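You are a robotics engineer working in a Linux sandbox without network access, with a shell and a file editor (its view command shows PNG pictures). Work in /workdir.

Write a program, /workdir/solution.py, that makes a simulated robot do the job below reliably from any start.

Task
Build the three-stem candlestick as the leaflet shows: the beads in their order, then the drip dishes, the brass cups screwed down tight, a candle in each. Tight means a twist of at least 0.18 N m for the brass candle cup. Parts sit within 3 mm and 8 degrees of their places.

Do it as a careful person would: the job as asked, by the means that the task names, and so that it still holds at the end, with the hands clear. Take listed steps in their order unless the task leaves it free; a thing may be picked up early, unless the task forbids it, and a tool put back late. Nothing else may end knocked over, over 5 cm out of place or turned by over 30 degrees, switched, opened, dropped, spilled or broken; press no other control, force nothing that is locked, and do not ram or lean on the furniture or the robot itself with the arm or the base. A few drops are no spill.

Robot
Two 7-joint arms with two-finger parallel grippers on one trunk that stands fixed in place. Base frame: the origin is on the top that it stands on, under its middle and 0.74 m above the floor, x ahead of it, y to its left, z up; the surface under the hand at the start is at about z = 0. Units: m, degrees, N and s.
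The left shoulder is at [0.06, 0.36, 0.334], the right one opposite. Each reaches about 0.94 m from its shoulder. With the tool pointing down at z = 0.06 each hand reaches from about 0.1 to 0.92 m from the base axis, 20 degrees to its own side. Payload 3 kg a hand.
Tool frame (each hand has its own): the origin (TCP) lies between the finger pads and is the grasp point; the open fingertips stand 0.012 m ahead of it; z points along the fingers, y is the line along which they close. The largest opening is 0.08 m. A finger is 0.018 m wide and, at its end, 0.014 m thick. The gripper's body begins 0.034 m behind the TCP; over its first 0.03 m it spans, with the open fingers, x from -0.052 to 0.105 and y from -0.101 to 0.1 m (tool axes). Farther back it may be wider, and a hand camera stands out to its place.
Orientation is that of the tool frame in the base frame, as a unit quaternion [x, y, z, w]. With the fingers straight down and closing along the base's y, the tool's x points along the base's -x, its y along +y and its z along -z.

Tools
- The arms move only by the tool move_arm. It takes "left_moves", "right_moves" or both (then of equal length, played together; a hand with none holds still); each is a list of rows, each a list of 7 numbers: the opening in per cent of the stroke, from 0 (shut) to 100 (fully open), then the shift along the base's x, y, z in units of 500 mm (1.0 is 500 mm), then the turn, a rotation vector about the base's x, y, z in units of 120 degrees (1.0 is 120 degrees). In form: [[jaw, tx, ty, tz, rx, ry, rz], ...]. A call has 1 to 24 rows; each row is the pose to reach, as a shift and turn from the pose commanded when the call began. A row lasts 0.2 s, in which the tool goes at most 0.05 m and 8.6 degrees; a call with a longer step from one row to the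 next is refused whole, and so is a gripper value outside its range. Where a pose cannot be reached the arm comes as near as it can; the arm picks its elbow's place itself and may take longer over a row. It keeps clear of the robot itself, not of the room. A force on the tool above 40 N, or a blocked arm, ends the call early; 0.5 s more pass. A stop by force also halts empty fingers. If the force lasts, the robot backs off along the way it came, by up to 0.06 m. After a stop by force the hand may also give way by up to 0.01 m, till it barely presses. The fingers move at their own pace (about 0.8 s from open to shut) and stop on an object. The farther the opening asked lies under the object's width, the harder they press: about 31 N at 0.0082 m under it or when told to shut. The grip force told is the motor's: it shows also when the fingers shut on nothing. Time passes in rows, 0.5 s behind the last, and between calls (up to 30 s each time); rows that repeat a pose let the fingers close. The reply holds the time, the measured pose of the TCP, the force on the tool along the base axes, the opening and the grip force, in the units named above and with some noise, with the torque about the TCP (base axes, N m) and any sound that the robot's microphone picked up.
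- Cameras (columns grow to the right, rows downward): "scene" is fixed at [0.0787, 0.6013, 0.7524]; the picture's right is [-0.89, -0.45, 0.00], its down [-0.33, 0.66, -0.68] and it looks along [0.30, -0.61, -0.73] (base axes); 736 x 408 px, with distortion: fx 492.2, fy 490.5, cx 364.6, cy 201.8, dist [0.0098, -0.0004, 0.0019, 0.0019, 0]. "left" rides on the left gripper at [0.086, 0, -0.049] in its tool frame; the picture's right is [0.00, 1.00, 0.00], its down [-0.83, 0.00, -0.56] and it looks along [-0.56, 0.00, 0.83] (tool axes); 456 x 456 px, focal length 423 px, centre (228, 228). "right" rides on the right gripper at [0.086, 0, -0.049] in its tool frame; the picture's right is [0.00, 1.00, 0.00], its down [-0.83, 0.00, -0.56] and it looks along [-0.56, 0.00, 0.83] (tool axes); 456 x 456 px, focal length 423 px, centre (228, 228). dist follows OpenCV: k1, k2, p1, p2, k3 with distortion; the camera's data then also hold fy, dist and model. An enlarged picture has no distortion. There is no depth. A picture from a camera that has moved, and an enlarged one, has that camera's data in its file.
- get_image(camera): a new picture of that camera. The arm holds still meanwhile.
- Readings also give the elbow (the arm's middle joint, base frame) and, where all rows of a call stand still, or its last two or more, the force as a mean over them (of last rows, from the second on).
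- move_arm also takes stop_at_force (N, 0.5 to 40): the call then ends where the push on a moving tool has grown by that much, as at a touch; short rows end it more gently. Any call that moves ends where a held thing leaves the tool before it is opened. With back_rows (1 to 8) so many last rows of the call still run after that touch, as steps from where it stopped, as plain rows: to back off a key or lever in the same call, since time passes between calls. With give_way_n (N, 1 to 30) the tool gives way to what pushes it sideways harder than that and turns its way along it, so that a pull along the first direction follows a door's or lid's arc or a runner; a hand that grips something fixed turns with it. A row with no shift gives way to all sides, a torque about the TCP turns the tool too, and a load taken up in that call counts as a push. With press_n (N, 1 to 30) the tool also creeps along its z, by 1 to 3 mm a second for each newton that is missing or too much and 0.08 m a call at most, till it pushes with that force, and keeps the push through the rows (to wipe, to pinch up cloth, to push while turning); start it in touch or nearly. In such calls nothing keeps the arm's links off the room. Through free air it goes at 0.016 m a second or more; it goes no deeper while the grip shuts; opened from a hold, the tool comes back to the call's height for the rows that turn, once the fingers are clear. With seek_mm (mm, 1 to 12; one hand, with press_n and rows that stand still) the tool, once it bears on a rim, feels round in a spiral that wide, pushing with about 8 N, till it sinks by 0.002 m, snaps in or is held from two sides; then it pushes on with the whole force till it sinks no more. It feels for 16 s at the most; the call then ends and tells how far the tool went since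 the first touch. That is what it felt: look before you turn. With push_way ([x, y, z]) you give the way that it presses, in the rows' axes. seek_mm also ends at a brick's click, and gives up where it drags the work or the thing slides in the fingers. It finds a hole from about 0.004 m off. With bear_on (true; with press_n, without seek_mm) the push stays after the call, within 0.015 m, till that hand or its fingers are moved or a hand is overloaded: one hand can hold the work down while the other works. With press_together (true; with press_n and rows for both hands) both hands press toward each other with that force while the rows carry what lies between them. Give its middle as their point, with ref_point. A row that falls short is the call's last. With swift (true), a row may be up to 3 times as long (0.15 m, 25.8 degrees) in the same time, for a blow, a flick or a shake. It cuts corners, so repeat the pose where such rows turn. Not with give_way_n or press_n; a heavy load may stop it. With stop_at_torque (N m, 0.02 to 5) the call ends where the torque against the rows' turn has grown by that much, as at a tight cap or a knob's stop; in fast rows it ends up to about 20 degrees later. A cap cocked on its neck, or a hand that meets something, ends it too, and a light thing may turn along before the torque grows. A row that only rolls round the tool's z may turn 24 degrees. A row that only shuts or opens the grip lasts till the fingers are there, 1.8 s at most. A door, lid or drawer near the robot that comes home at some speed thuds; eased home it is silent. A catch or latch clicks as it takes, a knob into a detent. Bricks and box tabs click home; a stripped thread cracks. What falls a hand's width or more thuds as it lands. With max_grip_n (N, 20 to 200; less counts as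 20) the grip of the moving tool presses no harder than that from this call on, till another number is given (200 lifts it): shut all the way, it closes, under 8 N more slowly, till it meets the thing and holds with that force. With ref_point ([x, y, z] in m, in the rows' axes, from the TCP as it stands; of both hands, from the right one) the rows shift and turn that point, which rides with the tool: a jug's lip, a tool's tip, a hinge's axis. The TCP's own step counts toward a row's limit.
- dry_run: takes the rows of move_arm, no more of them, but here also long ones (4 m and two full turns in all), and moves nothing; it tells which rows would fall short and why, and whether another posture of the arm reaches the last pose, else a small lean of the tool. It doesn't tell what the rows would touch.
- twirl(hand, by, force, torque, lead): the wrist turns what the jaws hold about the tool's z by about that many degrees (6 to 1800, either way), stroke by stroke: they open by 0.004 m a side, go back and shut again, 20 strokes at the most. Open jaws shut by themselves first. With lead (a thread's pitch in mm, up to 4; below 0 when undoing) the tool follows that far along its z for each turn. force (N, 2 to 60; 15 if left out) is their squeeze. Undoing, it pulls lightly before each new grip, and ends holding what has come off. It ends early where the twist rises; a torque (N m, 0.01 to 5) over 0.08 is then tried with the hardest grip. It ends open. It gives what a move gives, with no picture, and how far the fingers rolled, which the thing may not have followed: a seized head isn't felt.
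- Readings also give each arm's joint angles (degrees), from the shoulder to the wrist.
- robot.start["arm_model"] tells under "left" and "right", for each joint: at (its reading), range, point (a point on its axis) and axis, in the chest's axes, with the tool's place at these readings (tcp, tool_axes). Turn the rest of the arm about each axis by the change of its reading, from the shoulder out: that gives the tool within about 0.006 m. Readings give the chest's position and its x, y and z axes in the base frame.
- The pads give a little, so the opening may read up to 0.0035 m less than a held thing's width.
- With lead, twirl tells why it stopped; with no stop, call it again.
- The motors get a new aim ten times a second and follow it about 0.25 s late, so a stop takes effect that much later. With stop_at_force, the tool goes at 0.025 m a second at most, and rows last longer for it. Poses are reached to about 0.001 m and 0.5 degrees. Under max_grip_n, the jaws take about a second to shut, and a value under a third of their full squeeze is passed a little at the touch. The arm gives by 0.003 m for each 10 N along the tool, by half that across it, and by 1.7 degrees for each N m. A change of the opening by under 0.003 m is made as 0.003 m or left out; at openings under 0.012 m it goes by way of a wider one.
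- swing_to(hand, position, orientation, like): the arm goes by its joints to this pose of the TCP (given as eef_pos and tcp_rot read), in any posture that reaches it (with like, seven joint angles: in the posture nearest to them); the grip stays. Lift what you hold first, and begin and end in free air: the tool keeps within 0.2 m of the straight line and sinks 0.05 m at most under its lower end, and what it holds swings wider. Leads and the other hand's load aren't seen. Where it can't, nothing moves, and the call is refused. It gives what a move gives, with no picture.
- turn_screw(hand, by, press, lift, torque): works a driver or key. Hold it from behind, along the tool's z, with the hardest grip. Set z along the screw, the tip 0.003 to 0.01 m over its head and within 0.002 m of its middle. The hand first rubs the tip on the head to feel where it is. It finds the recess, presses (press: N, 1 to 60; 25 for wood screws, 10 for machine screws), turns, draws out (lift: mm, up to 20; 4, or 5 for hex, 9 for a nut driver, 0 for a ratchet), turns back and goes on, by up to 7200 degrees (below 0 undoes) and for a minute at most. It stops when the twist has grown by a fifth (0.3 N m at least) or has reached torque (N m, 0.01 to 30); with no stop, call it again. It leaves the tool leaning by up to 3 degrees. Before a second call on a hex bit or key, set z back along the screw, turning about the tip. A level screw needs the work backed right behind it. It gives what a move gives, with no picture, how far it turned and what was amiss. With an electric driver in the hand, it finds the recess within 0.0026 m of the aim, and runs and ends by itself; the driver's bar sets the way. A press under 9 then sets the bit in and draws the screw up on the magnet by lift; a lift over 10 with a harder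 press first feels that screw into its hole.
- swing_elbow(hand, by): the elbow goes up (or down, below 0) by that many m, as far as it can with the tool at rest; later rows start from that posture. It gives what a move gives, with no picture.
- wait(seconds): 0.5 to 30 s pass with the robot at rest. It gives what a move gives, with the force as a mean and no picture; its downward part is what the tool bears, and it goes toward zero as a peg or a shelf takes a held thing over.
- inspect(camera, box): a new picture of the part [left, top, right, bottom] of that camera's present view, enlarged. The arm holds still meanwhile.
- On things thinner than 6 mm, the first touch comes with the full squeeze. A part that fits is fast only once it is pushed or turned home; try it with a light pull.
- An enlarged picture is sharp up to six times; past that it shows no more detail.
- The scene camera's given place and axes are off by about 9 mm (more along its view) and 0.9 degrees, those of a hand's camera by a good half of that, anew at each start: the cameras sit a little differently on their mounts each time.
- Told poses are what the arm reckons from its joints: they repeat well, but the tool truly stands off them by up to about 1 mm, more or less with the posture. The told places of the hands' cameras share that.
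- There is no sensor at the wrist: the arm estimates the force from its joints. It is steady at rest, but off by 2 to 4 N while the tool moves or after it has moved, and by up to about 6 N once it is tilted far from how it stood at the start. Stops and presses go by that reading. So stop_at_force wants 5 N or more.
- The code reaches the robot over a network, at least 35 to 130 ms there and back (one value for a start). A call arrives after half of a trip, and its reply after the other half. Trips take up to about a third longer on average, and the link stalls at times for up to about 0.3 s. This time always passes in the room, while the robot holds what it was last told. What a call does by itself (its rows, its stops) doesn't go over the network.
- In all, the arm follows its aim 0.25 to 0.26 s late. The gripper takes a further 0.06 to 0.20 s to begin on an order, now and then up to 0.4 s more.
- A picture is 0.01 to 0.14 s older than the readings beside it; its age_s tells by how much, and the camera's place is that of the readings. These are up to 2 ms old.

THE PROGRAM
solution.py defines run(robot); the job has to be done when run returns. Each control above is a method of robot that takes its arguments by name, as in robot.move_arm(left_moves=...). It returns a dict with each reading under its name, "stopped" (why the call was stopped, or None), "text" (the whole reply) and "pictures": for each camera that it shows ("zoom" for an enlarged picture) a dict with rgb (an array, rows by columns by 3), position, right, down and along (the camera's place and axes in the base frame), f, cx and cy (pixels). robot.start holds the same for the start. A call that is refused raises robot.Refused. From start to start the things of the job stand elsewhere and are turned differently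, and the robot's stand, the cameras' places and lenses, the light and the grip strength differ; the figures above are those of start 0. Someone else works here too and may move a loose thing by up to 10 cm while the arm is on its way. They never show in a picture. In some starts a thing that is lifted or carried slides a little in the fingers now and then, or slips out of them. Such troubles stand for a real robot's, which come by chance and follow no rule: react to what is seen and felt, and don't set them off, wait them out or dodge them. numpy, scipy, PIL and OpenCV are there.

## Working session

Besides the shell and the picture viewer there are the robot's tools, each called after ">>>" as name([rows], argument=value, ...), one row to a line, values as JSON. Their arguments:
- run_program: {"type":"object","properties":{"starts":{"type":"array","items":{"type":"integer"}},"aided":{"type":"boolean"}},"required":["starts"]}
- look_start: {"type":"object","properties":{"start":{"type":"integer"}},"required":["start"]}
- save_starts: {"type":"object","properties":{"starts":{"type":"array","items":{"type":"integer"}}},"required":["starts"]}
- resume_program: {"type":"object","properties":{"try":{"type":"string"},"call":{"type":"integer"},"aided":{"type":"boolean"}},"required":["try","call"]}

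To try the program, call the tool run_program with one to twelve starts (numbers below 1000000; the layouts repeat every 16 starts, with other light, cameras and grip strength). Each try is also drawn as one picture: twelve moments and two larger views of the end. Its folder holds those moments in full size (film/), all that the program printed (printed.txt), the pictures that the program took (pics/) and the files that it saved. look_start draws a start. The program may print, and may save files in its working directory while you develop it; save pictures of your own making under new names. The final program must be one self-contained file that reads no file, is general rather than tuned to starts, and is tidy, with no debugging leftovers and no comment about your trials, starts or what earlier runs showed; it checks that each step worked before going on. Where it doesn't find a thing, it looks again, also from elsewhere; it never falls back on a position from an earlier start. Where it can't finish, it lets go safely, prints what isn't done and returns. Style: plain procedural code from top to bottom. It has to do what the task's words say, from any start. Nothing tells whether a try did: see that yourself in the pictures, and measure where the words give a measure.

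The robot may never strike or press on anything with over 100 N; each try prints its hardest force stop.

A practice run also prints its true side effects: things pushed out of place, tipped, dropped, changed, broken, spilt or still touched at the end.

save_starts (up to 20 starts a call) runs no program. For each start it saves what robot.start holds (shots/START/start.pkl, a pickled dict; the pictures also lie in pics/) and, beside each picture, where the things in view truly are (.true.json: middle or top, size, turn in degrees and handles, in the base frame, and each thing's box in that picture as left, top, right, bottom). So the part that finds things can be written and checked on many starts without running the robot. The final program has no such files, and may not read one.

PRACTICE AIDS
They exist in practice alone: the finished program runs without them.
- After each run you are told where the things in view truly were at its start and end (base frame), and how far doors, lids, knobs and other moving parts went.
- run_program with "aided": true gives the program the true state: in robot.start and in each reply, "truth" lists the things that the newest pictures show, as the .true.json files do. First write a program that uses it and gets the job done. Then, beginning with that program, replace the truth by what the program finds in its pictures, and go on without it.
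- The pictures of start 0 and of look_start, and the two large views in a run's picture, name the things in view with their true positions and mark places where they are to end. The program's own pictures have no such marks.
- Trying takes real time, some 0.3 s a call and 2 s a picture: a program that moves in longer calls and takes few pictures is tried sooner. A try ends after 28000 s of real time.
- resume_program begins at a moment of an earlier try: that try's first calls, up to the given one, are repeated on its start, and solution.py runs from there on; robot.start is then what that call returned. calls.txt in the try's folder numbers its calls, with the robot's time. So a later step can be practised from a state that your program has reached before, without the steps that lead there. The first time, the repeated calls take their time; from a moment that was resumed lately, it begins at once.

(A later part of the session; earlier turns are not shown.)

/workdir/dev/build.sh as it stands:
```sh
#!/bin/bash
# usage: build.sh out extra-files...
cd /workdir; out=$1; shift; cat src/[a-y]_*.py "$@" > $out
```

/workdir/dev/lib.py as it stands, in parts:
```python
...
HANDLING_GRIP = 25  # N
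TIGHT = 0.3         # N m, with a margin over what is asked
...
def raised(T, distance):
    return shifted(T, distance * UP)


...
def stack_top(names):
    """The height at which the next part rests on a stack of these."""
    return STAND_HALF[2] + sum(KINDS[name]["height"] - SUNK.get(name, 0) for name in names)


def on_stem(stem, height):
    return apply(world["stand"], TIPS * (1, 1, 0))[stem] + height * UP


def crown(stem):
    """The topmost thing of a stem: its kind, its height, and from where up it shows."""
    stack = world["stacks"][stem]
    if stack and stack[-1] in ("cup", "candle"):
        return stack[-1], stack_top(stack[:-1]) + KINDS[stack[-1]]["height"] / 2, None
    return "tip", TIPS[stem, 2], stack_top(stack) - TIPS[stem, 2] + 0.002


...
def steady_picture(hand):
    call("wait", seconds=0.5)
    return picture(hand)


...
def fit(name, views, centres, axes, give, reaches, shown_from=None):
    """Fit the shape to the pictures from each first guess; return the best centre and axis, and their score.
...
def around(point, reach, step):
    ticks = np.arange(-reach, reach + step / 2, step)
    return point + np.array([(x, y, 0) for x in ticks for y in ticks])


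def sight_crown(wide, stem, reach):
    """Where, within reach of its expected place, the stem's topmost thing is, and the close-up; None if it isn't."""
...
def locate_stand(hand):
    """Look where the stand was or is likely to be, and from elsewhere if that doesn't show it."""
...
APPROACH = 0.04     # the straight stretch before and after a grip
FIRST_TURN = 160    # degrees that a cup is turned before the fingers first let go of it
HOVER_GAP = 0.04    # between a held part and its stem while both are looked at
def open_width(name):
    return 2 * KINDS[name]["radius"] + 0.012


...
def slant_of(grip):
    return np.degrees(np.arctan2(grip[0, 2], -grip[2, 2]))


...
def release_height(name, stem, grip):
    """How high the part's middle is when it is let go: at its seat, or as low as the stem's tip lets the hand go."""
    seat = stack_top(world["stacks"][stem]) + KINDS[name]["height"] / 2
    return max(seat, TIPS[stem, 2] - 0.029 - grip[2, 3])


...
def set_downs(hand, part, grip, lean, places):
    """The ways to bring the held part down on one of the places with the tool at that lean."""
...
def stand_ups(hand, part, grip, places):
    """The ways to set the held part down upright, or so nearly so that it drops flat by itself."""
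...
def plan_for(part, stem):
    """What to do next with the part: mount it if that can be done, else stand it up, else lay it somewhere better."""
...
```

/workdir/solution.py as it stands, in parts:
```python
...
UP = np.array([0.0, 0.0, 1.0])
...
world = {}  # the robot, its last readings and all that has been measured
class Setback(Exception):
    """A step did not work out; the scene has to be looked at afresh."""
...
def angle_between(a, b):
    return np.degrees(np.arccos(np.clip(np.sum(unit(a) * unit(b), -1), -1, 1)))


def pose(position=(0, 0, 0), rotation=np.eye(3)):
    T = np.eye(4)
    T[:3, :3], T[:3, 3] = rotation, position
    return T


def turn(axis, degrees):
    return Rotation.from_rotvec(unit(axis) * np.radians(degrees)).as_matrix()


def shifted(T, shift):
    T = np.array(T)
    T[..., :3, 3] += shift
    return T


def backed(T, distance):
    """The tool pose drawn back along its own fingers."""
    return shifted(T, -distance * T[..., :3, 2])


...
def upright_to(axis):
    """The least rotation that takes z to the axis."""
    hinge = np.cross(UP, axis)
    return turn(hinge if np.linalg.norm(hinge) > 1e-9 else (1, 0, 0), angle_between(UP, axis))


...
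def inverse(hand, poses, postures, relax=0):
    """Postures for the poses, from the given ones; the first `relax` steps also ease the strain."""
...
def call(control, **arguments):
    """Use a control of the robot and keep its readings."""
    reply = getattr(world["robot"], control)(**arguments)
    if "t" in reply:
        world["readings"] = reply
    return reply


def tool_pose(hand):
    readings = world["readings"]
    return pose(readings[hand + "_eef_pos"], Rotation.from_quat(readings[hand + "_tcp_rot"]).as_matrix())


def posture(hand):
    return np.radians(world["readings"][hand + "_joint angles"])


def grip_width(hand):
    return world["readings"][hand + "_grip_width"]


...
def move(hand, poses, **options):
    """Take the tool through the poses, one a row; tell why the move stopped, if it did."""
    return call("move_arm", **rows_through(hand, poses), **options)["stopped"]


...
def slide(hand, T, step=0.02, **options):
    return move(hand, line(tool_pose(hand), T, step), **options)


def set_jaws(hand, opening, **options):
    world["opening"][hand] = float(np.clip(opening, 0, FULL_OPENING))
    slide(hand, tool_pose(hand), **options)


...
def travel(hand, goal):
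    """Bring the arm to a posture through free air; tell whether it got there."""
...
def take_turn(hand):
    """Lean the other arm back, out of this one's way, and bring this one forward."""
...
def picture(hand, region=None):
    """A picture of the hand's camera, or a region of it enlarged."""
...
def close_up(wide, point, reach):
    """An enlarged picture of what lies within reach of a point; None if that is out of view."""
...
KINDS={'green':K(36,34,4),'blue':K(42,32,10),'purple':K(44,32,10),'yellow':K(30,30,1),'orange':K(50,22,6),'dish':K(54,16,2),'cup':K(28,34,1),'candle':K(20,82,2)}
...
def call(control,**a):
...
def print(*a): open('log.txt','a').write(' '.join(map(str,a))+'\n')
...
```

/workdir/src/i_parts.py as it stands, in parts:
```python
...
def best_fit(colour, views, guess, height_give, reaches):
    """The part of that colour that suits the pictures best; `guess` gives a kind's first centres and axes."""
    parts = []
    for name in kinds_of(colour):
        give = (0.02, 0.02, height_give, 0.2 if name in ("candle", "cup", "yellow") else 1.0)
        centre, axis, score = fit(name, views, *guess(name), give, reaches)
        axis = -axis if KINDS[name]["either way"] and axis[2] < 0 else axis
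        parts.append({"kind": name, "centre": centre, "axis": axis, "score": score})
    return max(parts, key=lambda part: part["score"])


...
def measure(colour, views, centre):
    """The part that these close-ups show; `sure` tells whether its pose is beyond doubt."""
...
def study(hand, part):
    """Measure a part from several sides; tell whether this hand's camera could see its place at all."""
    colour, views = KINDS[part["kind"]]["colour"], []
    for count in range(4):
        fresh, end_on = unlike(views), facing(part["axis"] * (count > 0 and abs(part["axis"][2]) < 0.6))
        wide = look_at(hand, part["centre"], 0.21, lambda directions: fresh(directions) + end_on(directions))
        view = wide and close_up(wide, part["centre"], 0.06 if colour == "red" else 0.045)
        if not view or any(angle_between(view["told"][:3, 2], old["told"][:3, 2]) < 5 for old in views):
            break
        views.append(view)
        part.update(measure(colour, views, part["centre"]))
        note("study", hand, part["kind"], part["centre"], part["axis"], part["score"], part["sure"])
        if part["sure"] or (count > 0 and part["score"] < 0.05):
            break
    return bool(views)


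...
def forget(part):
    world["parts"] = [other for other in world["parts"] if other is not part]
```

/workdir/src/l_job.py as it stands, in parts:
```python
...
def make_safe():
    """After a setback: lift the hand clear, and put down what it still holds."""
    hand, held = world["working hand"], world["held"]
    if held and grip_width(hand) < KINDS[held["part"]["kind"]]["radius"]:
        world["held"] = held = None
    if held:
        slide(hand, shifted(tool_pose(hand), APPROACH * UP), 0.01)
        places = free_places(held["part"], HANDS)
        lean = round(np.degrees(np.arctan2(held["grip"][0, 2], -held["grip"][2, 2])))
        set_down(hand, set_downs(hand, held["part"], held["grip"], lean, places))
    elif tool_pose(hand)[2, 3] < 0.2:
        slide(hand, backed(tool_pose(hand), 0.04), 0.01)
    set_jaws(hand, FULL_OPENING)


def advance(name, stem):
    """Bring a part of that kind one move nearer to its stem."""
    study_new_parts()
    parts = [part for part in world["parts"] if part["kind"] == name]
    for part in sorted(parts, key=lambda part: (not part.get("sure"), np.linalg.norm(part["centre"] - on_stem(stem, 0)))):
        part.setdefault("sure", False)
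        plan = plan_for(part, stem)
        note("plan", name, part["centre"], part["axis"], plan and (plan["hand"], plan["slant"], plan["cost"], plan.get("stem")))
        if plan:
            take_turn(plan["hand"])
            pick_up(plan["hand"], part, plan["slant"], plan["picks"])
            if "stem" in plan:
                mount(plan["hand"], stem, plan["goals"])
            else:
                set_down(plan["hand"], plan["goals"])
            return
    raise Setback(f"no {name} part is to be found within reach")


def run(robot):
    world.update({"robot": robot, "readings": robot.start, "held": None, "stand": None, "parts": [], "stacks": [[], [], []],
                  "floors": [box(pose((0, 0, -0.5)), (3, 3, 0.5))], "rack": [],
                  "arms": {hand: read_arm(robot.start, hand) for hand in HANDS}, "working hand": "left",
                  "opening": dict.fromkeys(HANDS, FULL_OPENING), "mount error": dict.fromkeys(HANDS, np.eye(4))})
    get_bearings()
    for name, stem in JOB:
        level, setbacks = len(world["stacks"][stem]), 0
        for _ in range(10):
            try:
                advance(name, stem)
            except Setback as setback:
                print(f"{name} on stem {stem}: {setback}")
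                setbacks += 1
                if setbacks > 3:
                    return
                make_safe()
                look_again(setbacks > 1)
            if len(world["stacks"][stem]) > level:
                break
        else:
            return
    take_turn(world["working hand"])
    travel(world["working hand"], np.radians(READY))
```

```bash
cd /workdir && cat > src/k_act.py <<'E'


# ------------------------------------------------------------------ handling

def checked(stopped, doing):
    if stopped:
        raise Setback(f"stopped while {doing}: {stopped}")


def go_near(hand, options, offset):
    """Travel to the offset pose of the best option that can be got to; return that option's pose."""
    for _, T, q in options[:8]:
        near, reached = inverse(hand, offset(T)[None], [q])
        if reached[0] and travel(hand, near[0]):
            checked(slide(hand, offset(T)), "closing in")
            if np.linalg.norm((tool_pose(hand) - offset(T))[:3, 3]) < 0.004:
                return T
    raise Setback(f"the {hand} arm found no way")


def last_look(hand, part):
    """See that the part is still there, and where exactly; return how far it is from where it was expected."""
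    view = close_up(steady_picture(hand), part["centre"], 0.06 if part["kind"] == "candle" else 0.045)
    if view:
        guesses = around(part["centre"], 0.012, 0.006)
        centre, axis, score = fit(part["kind"], [view], guesses, part["axis"], (0.02, 0.02, 1e-4, 0.1), (5, 2.5, 1.2, 0.8))
        note("last look", part["kind"], centre - part["centre"], angle_between(axis, part["axis"]), score)
        truth_of(part["kind"], centre)
        if score > 0.08 and np.linalg.norm(centre - part["centre"]) < 0.012 and angle_between(axis, part["axis"]) < 15:
            return centre - part["centre"]
    part.update(sure=False, tried=[])
    raise Setback(f"the {part['kind']} part is not where it was")


def pick_up(hand, part, grip, options):
    name = part["kind"]
    set_jaws(hand, open_width(name))
    T = go_near(hand, options, lambda T: backed(T, APPROACH))
    T = shifted(T, last_look(hand, part))
    part.update(sure=False, tried=[])
    checked(slide(hand, backed(T, APPROACH - 0.005)), "lining up")
    checked(slide(hand, T, 0.003, stop_at_force=8), "reaching for a part")
    set_jaws(hand, 0, max_grip_n=HANDLING_GRIP)
    note("grip", grip_width(hand), (np.linalg.inv(T) @ tool_pose(hand)[:, 3])[:3])
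    if abs(grip_width(hand) + 0.001 - 2 * KINDS[name]["radius"]) > 0.004:
        set_jaws(hand, open_width(name))
        raise Setback(f"the fingers did not close on the {name} part as they should")
    world["held"] = {"hand": hand, "part": part, "grip": grip}
    regard_grip(picture(hand))
    checked(slide(hand, (raised if name == "candle" else backed)(T, APPROACH), 0.01), "lifting a part")


def regard_grip(view):
    """Measure how the held part sits in the fingers now; return how far its foot has moved across its axis."""
    held = world["held"]
    name, was = held["part"]["kind"], view["tool"] @ held["grip"]
    if grip_width(held["hand"]) < KINDS[name]["radius"]:
        raise Setback(f"the {name} part has left the fingers")
    shifts = np.array([(x, 0, z) for x in (-0.006, 0, 0.006) for z in (-0.004, 0, 0.005, 0.01)]) @ view["tool"][:3, :3].T
    turning = 0.3 if name in ("cup", "candle", "dish") else 0.03
    centre, axis, score = fit(name, [view], was[:3, 3] + shifts, was[:3, 2], (0.01, 0.01, 0.01, turning), (4, 2, 1), -1)
    hinge = view["tool"][:3, 1]
    tipped = np.degrees(np.arcsin(np.cross(was[:3, 2], axis) @ hinge))
    now = pose(centre - hinge * (hinge @ (centre - was[:3, 3])), turn(hinge, tipped) @ was[:3, :3])
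    note("in hand", name, (np.linalg.inv(view["tool"]) @ now - held["grip"])[:3, 3], tipped, score)
    truth_in_hand(view)
    return now, tipped, score


def let_go(hand):
    part = world["held"]["part"]
    place = tool_pose(hand) @ world["held"]["grip"]
    set_jaws(hand, open_width(part["kind"]))
    part.update(centre=place[:3, 3], axis=place[:3, 2], sure=False, tried=[])
    world["held"] = None
    checked(slide(hand, backed(tool_pose(hand), APPROACH), 0.012), "drawing back")


def set_down(hand, options):
    T = go_near(hand, options, lambda T: backed(T, APPROACH))
    regard_grip(steady_picture(hand))
    checked(slide(hand, backed(T, 0.015), 0.004, stop_at_force=8), "lowering a part")
    stopped = slide(hand, raised(T, -0.001), 0.0015, stop_at_force=5)
    note("set down", stopped, tool_pose(hand)[:3, 3] - T[:3, 3])
    let_go(hand)


def line_up(hand, stem):
    """Look at the stem and at the held part; return the tool's pose with the part's foot on the stem's top."""
    held = world["held"]
    wide = steady_picture(hand)
    regard_grip(wide)
    seen = sight_crown(wide, stem, 0.012)
    if not seen:
        raise Setback("the stem is not where it was")
    top = seen[0] + (KINDS["cup"]["height"] / 2 if crown(stem)[0] == "cup" else 0) * UP
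    now = tool_pose(hand) @ held["grip"]
    upright = pose(top + KINDS[held["part"]["kind"]]["height"] / 2 * UP, upright_to(now[:3, 2]).T @ now[:3, :3])
    return upright @ np.linalg.inv(held["grip"])


def put_on(hand, stem, options):
    """Bring the held part over the stem and down on it as far as it has to go."""
    name, grip = world["held"]["part"]["kind"], world["held"]["grip"]
    touching = crown(stem)[1] + (KINDS["cup"]["height"] / 2 if name == "candle" else 0) + KINDS[name]["height"] / 2
    way_down = touching - release_height(name, stem, grip)
    go_near(hand, options, lambda T: raised(T, way_down + HOVER_GAP))
    T = line_up(hand, stem)
    checked(slide(hand, raised(T, 0.006), 0.01), "nearing the stem")
    stopped = slide(hand, raised(T, -(way_down + 0.006 * (name == "candle"))), 0.0025, stop_at_force=7)
    sunk = T[2, 3] - tool_pose(hand)[2, 3]
    note("put on", name, sunk, way_down, stopped, world["readings"][hand + "_wrist_force"])
    if sunk < (0.002 if name == "cup" else way_down - 0.006):
        raise Setback(f"the {name} part did not go onto its stem")


def twist(hand):
    """The torque that the wrist gives about its fingers, in the sense that screws a cup on."""
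    return -np.array(world["readings"][hand + "_wrist_torque"]) @ tool_pose(hand)[:3, 2]


def roll(hand, degrees, step, **options):
    T = tool_pose(hand)
    turns = np.linspace(0, degrees, int(np.ceil(abs(degrees) / step)) + 1)[1:]
    return move(hand, np.array([T @ pose(rotation=turn(UP, by)) for by in turns]), **options)


def screw_down(hand):
    """Start the thread, run the cup down until it bears on the dish, and tighten it."""
    stopped = roll(hand, FIRST_TURN, 16, press_n=3)
    note("first turn", stopped, tool_pose(hand)[:3, 3])
    for _ in range(3):
        stopped = call("twirl", hand=hand, by=1500, force=15, torque=0.25, lead=1.25)["stopped"]
        note("twirl", stopped, tool_pose(hand)[:3, 3], world["readings"]["text"][-150:])
        if stopped:
            break
    world["opening"][hand] = open_width("cup")
    room = np.degrees(posture(hand)[6] - world["arms"][hand]["range"][6, 0])
    roll(hand, -max(20, 100 - room), 20)
    roll(hand, 10, 5)
    idle = twist(hand)
    set_jaws(hand, 0, max_grip_n=200)
    for _ in range(20):
        roll(hand, 2, 2, press_n=10)
        note("tighten", idle, twist(hand), world["readings"][hand + "_wrist_force"], tool_pose(hand)[:3, 3])
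        truth_near("cup")
        if twist(hand) - idle > TIGHT:
            return
    raise Setback("the cup does not get tight")


def is_seated(wide, name, stem):
    seat = on_stem(stem, stack_top(world["stacks"][stem]) + KINDS[name]["height"] / 2)
    view = wide and close_up(wide, seat, 0.06 if name == "candle" else 0.045)
    if not view:
        return False
    guesses = np.concatenate([around(seat + rise * UP, 0.003, 0.003) for rise in (0, 0.006, 0.012)])
    centre, axis, score = fit(name, [view], guesses, UP, (0.002, 0.002, 0.02, 0.05), (4, 2, 1.2, 0.8))
    note("seated", name, centre - seat, angle_between(axis, UP), score)
    truth_of(name, centre)
    return score > 0.15 and abs(centre[2] - seat[2]) < 0.004 and angle_between(axis, UP) < 7


def mount(hand, stem, options):
    part = world["held"]["part"]
    put_on(hand, stem, options)
    if part["kind"] == "cup":
        screw_down(hand)
    let_go(hand)
    if not is_seated(steady_picture(hand), part["kind"], stem):
        note("NOT SEATED?")
    forget(part)
    world["stacks"][stem].append(part["kind"])
    if part["kind"] == "cup":
        locate_stand(hand)
E
python3 - <<'E'
def sub(f,a,b):
    s=open(f).read(); assert a in s,(f,a); open(f,'w').write(s.replace(a,b,1))
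f='/workdir/src/l_job.py'
s=open(f).read()
a=s.index('    parts = [part for part in world["parts"] if part["kind"] == name]'); b=s.index('def run(robot)')
s=s[:a]+'''    choices = []
    for part in sorted(world["parts"], key=lambda part: (-round(part["axis"][2], 1), np.linalg.norm(part["centre"] - on_stem(stem, 0)))):
        plan = part["kind"] == name and plan_for(part, stem)
        if plan:
            note("plan", name, part["centre"], part["axis"], plan["hand"], slant_of(plan["grip"]), plan["cost"], plan.get("stem"))
            choices.append((plan["cost"] + 5 * (not part["sure"]), part, plan))
            if choices[-1][0] < 4:
                break
    if not choices:
        raise Setback(f"no {name} part is to be found within reach")
    _, part, plan = min(choices, key=lambda choice: choice[0])
    take_turn(plan["hand"])
    pick_up(plan["hand"], part, plan["grip"], plan["picks"])
    if "stem" in plan:
        mount(plan["hand"], stem, plan["goals"])
    else:
        set_down(plan["hand"], plan["goals"])


'''+s[b:]
open(f,'w').write(s)
sub(f,'''        lean = round(np.degrees(np.arctan2(held["grip"][0, 2], -held["grip"][2, 2])))
        set_down(hand, set_downs(hand, held["part"], held["grip"], lean, places))''','''        set_down(hand, stand_ups(hand, held["part"], held["grip"], places) or set_downs(hand, held["part"], held["grip"], 0, places))''')
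sub('/workdir/src/i_parts.py','"axis": axis, "score": score})','"axis": axis, "score": score, "sure": False, "tried": []})')
sub('/workdir/src/i_parts.py','part.update(measure(colour, views, part["centre"]))','part.update(measure(colour, views, part["centre"]), tried=part["tried"])\n        truth_of(part["kind"], part["centre"])')
E
cat > dev/note.py <<'E'

def note(*a):
    if NOTES: print(f"   [{world['readings']['t']:.0f}]",*[np.round(v*(1000 if np.size(v)>1 and np.abs(v).max()<.03 else 1),1 if np.size(v)>1 and np.abs(v).max()<.03 else 4).tolist() if isinstance(v,(np.ndarray,float,np.floating)) else v for v in a],flush=True)
NOTES=True
NAMES=dict(green='green',blue='blue',purple='purple',yellow='yellow',orange='orange d',dish='dish',cup='cup',candle='red candle')
def nearest_truth(k,p):
    C=[o for o in world['readings'].get('truth',[]) if NAMES[k] in o['name'] and 'rack' not in o['name']]
    return min(C,key=lambda o:np.linalg.norm(o['centre']-p)) if C else None
def truth_in_hand(view):
    h=world['held']; T=tool_pose(h['hand']); o=nearest_truth(h['part']['kind'],T[:3,3])
    if o: note('     truth in hand',(np.linalg.inv(T)@np.r_[o['centre'],1])[:3]-h['grip'][:3,3],'tilt',o['tilt'],'expected',angle_between((T@h['grip'])[:3,2],UP))
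    import pickle
    pickle.dump(dict(view={**view,'rgb':cv2.imencode('.png',view['rgb'])[1]},held=h,truth=o,mount=world['mount error'],t=world['readings']['t'],ref='ref' not in h),open('inhand.pkl','ab')); h['ref']=1
def truth_near(k):
    o=nearest_truth(k,tool_pose(world['working hand'])[:3,3])
    if o: note('     truth',o['centre'],o['yaw'],o['tilt'])
def truth_of(k,c):
    o=nearest_truth(k,c)
    if o: note('     off truth',c-np.array(o['centre']),'true tilt',o['tilt'])
E
dev/build.sh solution.py dev/note.py; python3 -m pyflakes solution.py 2>&1 | head; python3 -c "import ast;ast.parse(open('/workdir/solution.py').read())"
```

```text
python3.13: No module named pyflakes
```

>>> run_program(starts=[1], aided=true)

```text
start 1: the program crashed; ended at 1624 s after 1087 calls; force stops 0; side effects: none; picture: runs/020_start1/film.png
truly, at the start (base frame, m): green barrel bead middle [0.438, 0.246, 0.029], turned 26.0 degrees; blue round bead middle [0.483, -0.094, 0.028], turned -102.0 degrees; drip dish middle [0.222, 0.067, 0.02], turned -174.0 degrees; purple spindle bead middle [0.392, 0.132, 0.028], turned -95.0 degrees; yellow drum bead middle [0.352, -0.355, 0.027], turned 81.0 degrees; orange disc bead middle [0.375, 0.22, 0.023], turned -90.0 degrees; drip dish middle [0.27, -0.05, 0.02], turned -90.0 degrees; green barrel bead middle [0.376, -0.243, 0.029], turned 7.0 degrees; blue round bead middle [0.485, 0.054, 0.028], turned -79.0 degrees; drip dish middle [0.217, -0.157, 0.02], turned 162.0 degrees; red candle middle [0.28, -0.225, 0.053], turned -90.0 degrees; red candle middle [0.28, -0.275, 0.053], turned -90.0 degrees; red candle middle [0.28, -0.325, 0.053], turned -90.0 degrees; brass candle cup middle [0.171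, 0.13, 0.014], turned 68.0 degrees; brass candle cup middle [0.281, 0.195, 0.026], turned -138.0 degrees; brass candle cup middle [0.23, 0.202, 0.026], turned 178.0 degrees
truly, at the end (base frame, m): green barrel bead middle [0.376, 0.083, 0.059], turned 32.0 degrees; drip dish middle [0.376, 0.083, 0.116], turned -108.0 degrees; blue round bead middle [0.376, 0.083, 0.092], turned 38.0 degrees; drip dish middle [0.386, -0.006, 0.134], turned -167.0 degrees; brass candle cup middle [0.376, 0.083, 0.131], turned 45.0 degrees; brass candle cup middle [0.23, 0.205, 0.026], turned 96.0 degrees; candlestick base middle [0.386, -0.006, 0.076], turned -83.0 degrees; candlestick board middle [0.355, -0.05, 0.014], turned -90.0 degrees; candlestick leaflet middle [0.636, -0.047, 0.133], turned -92.0 degrees
.385, 0.04, 0.131] 46.0 0
   [1617] tighten -0.0621 0.1788 [-3.1, -3.4, 11.4] [0.3858, 0.042, 0.1366]
   [1617]      truth [0.385, 0.04, 0.131] 45.0 0
   [1618] tighten -0.0621 0.2221 [-1.8, -3.4, 8.9] [0.3858, 0.042, 0.1366]
   [1618]      truth [0.385, 0.04, 0.131] 43.0 0
   [1618] tighten -0.0621 0.064 [-1.6, -6.8, 11.9] [0.3859, 0.042, 0.1366]
   [1618]      truth [0.385, 0.04, 0.131] 41.0 0
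   [1619] tighten -0.0621 0.237 [-0.7, -5.7, 9.7] [0.386, 0.042, 0.1366]
   [1619]      truth [0.385, 0.04, 0.131] 39.0 0
   [1620] tighten -0.0621 0.1047 [2.9, -4.2, 8.0] [0.3863, 0.0423, 0.1366]
   [1620]      truth [0.385, 0.04, 0.131] 39.0 0
   [1621] tighten -0.0621 0.1528 [2.7, -4.5, 9.8] [0.3866, 0.0425, 0.1366]
   [1621]      truth [0.385, 0.04, 0.131] 38.0 0
cup on stem 2: the cup does not get tight
Traceback (most recent call last):
  File "solution.py", line 1540, in run
    advance(name, stem)
    ~~~~~~~^^^^^^^^^^^^
  File "solution.py", line 1525, in advance
    mount(plan["hand"], stem, plan["goals"])
    ~~~~~^^^^^^^^^^^^^^^^^^^^^^^^^^^^^^^^^^^
  File "solution.py", line 1459, in mount
    screw_down(hand)
    ~~~~~~~~~~^^^^^^
  File "solution.py", line 1440, in screw_down
    raise Setback("the cup does not get tight")
<run_path>.Setback: the cup does not get tight

During handling of the above exception, another exception occurred:

Traceback (most recent call last):
  File "solution.py", line 1546, in run
    make_safe()
    ~~~~~~~~~^^
  File "solution.py", line 1502, in make_safe
    set_down(hand, stand_ups(hand, held["part"], held["grip"], places) or set_downs(hand, held["part"], held["grip"], 0, places))
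    ~~~~~~~~^^^^^^^^^^^^^^^^^^^^^^^^^^^^^^^^^^^^^^^^^^^^^^^^^^^^^^^^^^^^^^^^^^^^^^^^^^^^^^^^^^^^^^^^^^^^^^^^^^^^^^^^^^^^^^^^^^^^^
  File "solution.py", line 1371, in set_down
    T = go_near(hand, options, lambda T: backed(T, APPROACH))
  File "solution.py", line 1305, in go_near
    if reached[0] and travel(hand, near[0]):
                      ~~~~~~^^^^^^^^^^^^^^^
  File "solution.py", line 537, in travel
    raise Setback(f"the {hand} arm was stopped on its way: {stopped}")
<run_path>.Setback: the right arm was stopped on its way: stopped (right hand): the held thing left the tool; the commanded pose is now the measured one
```

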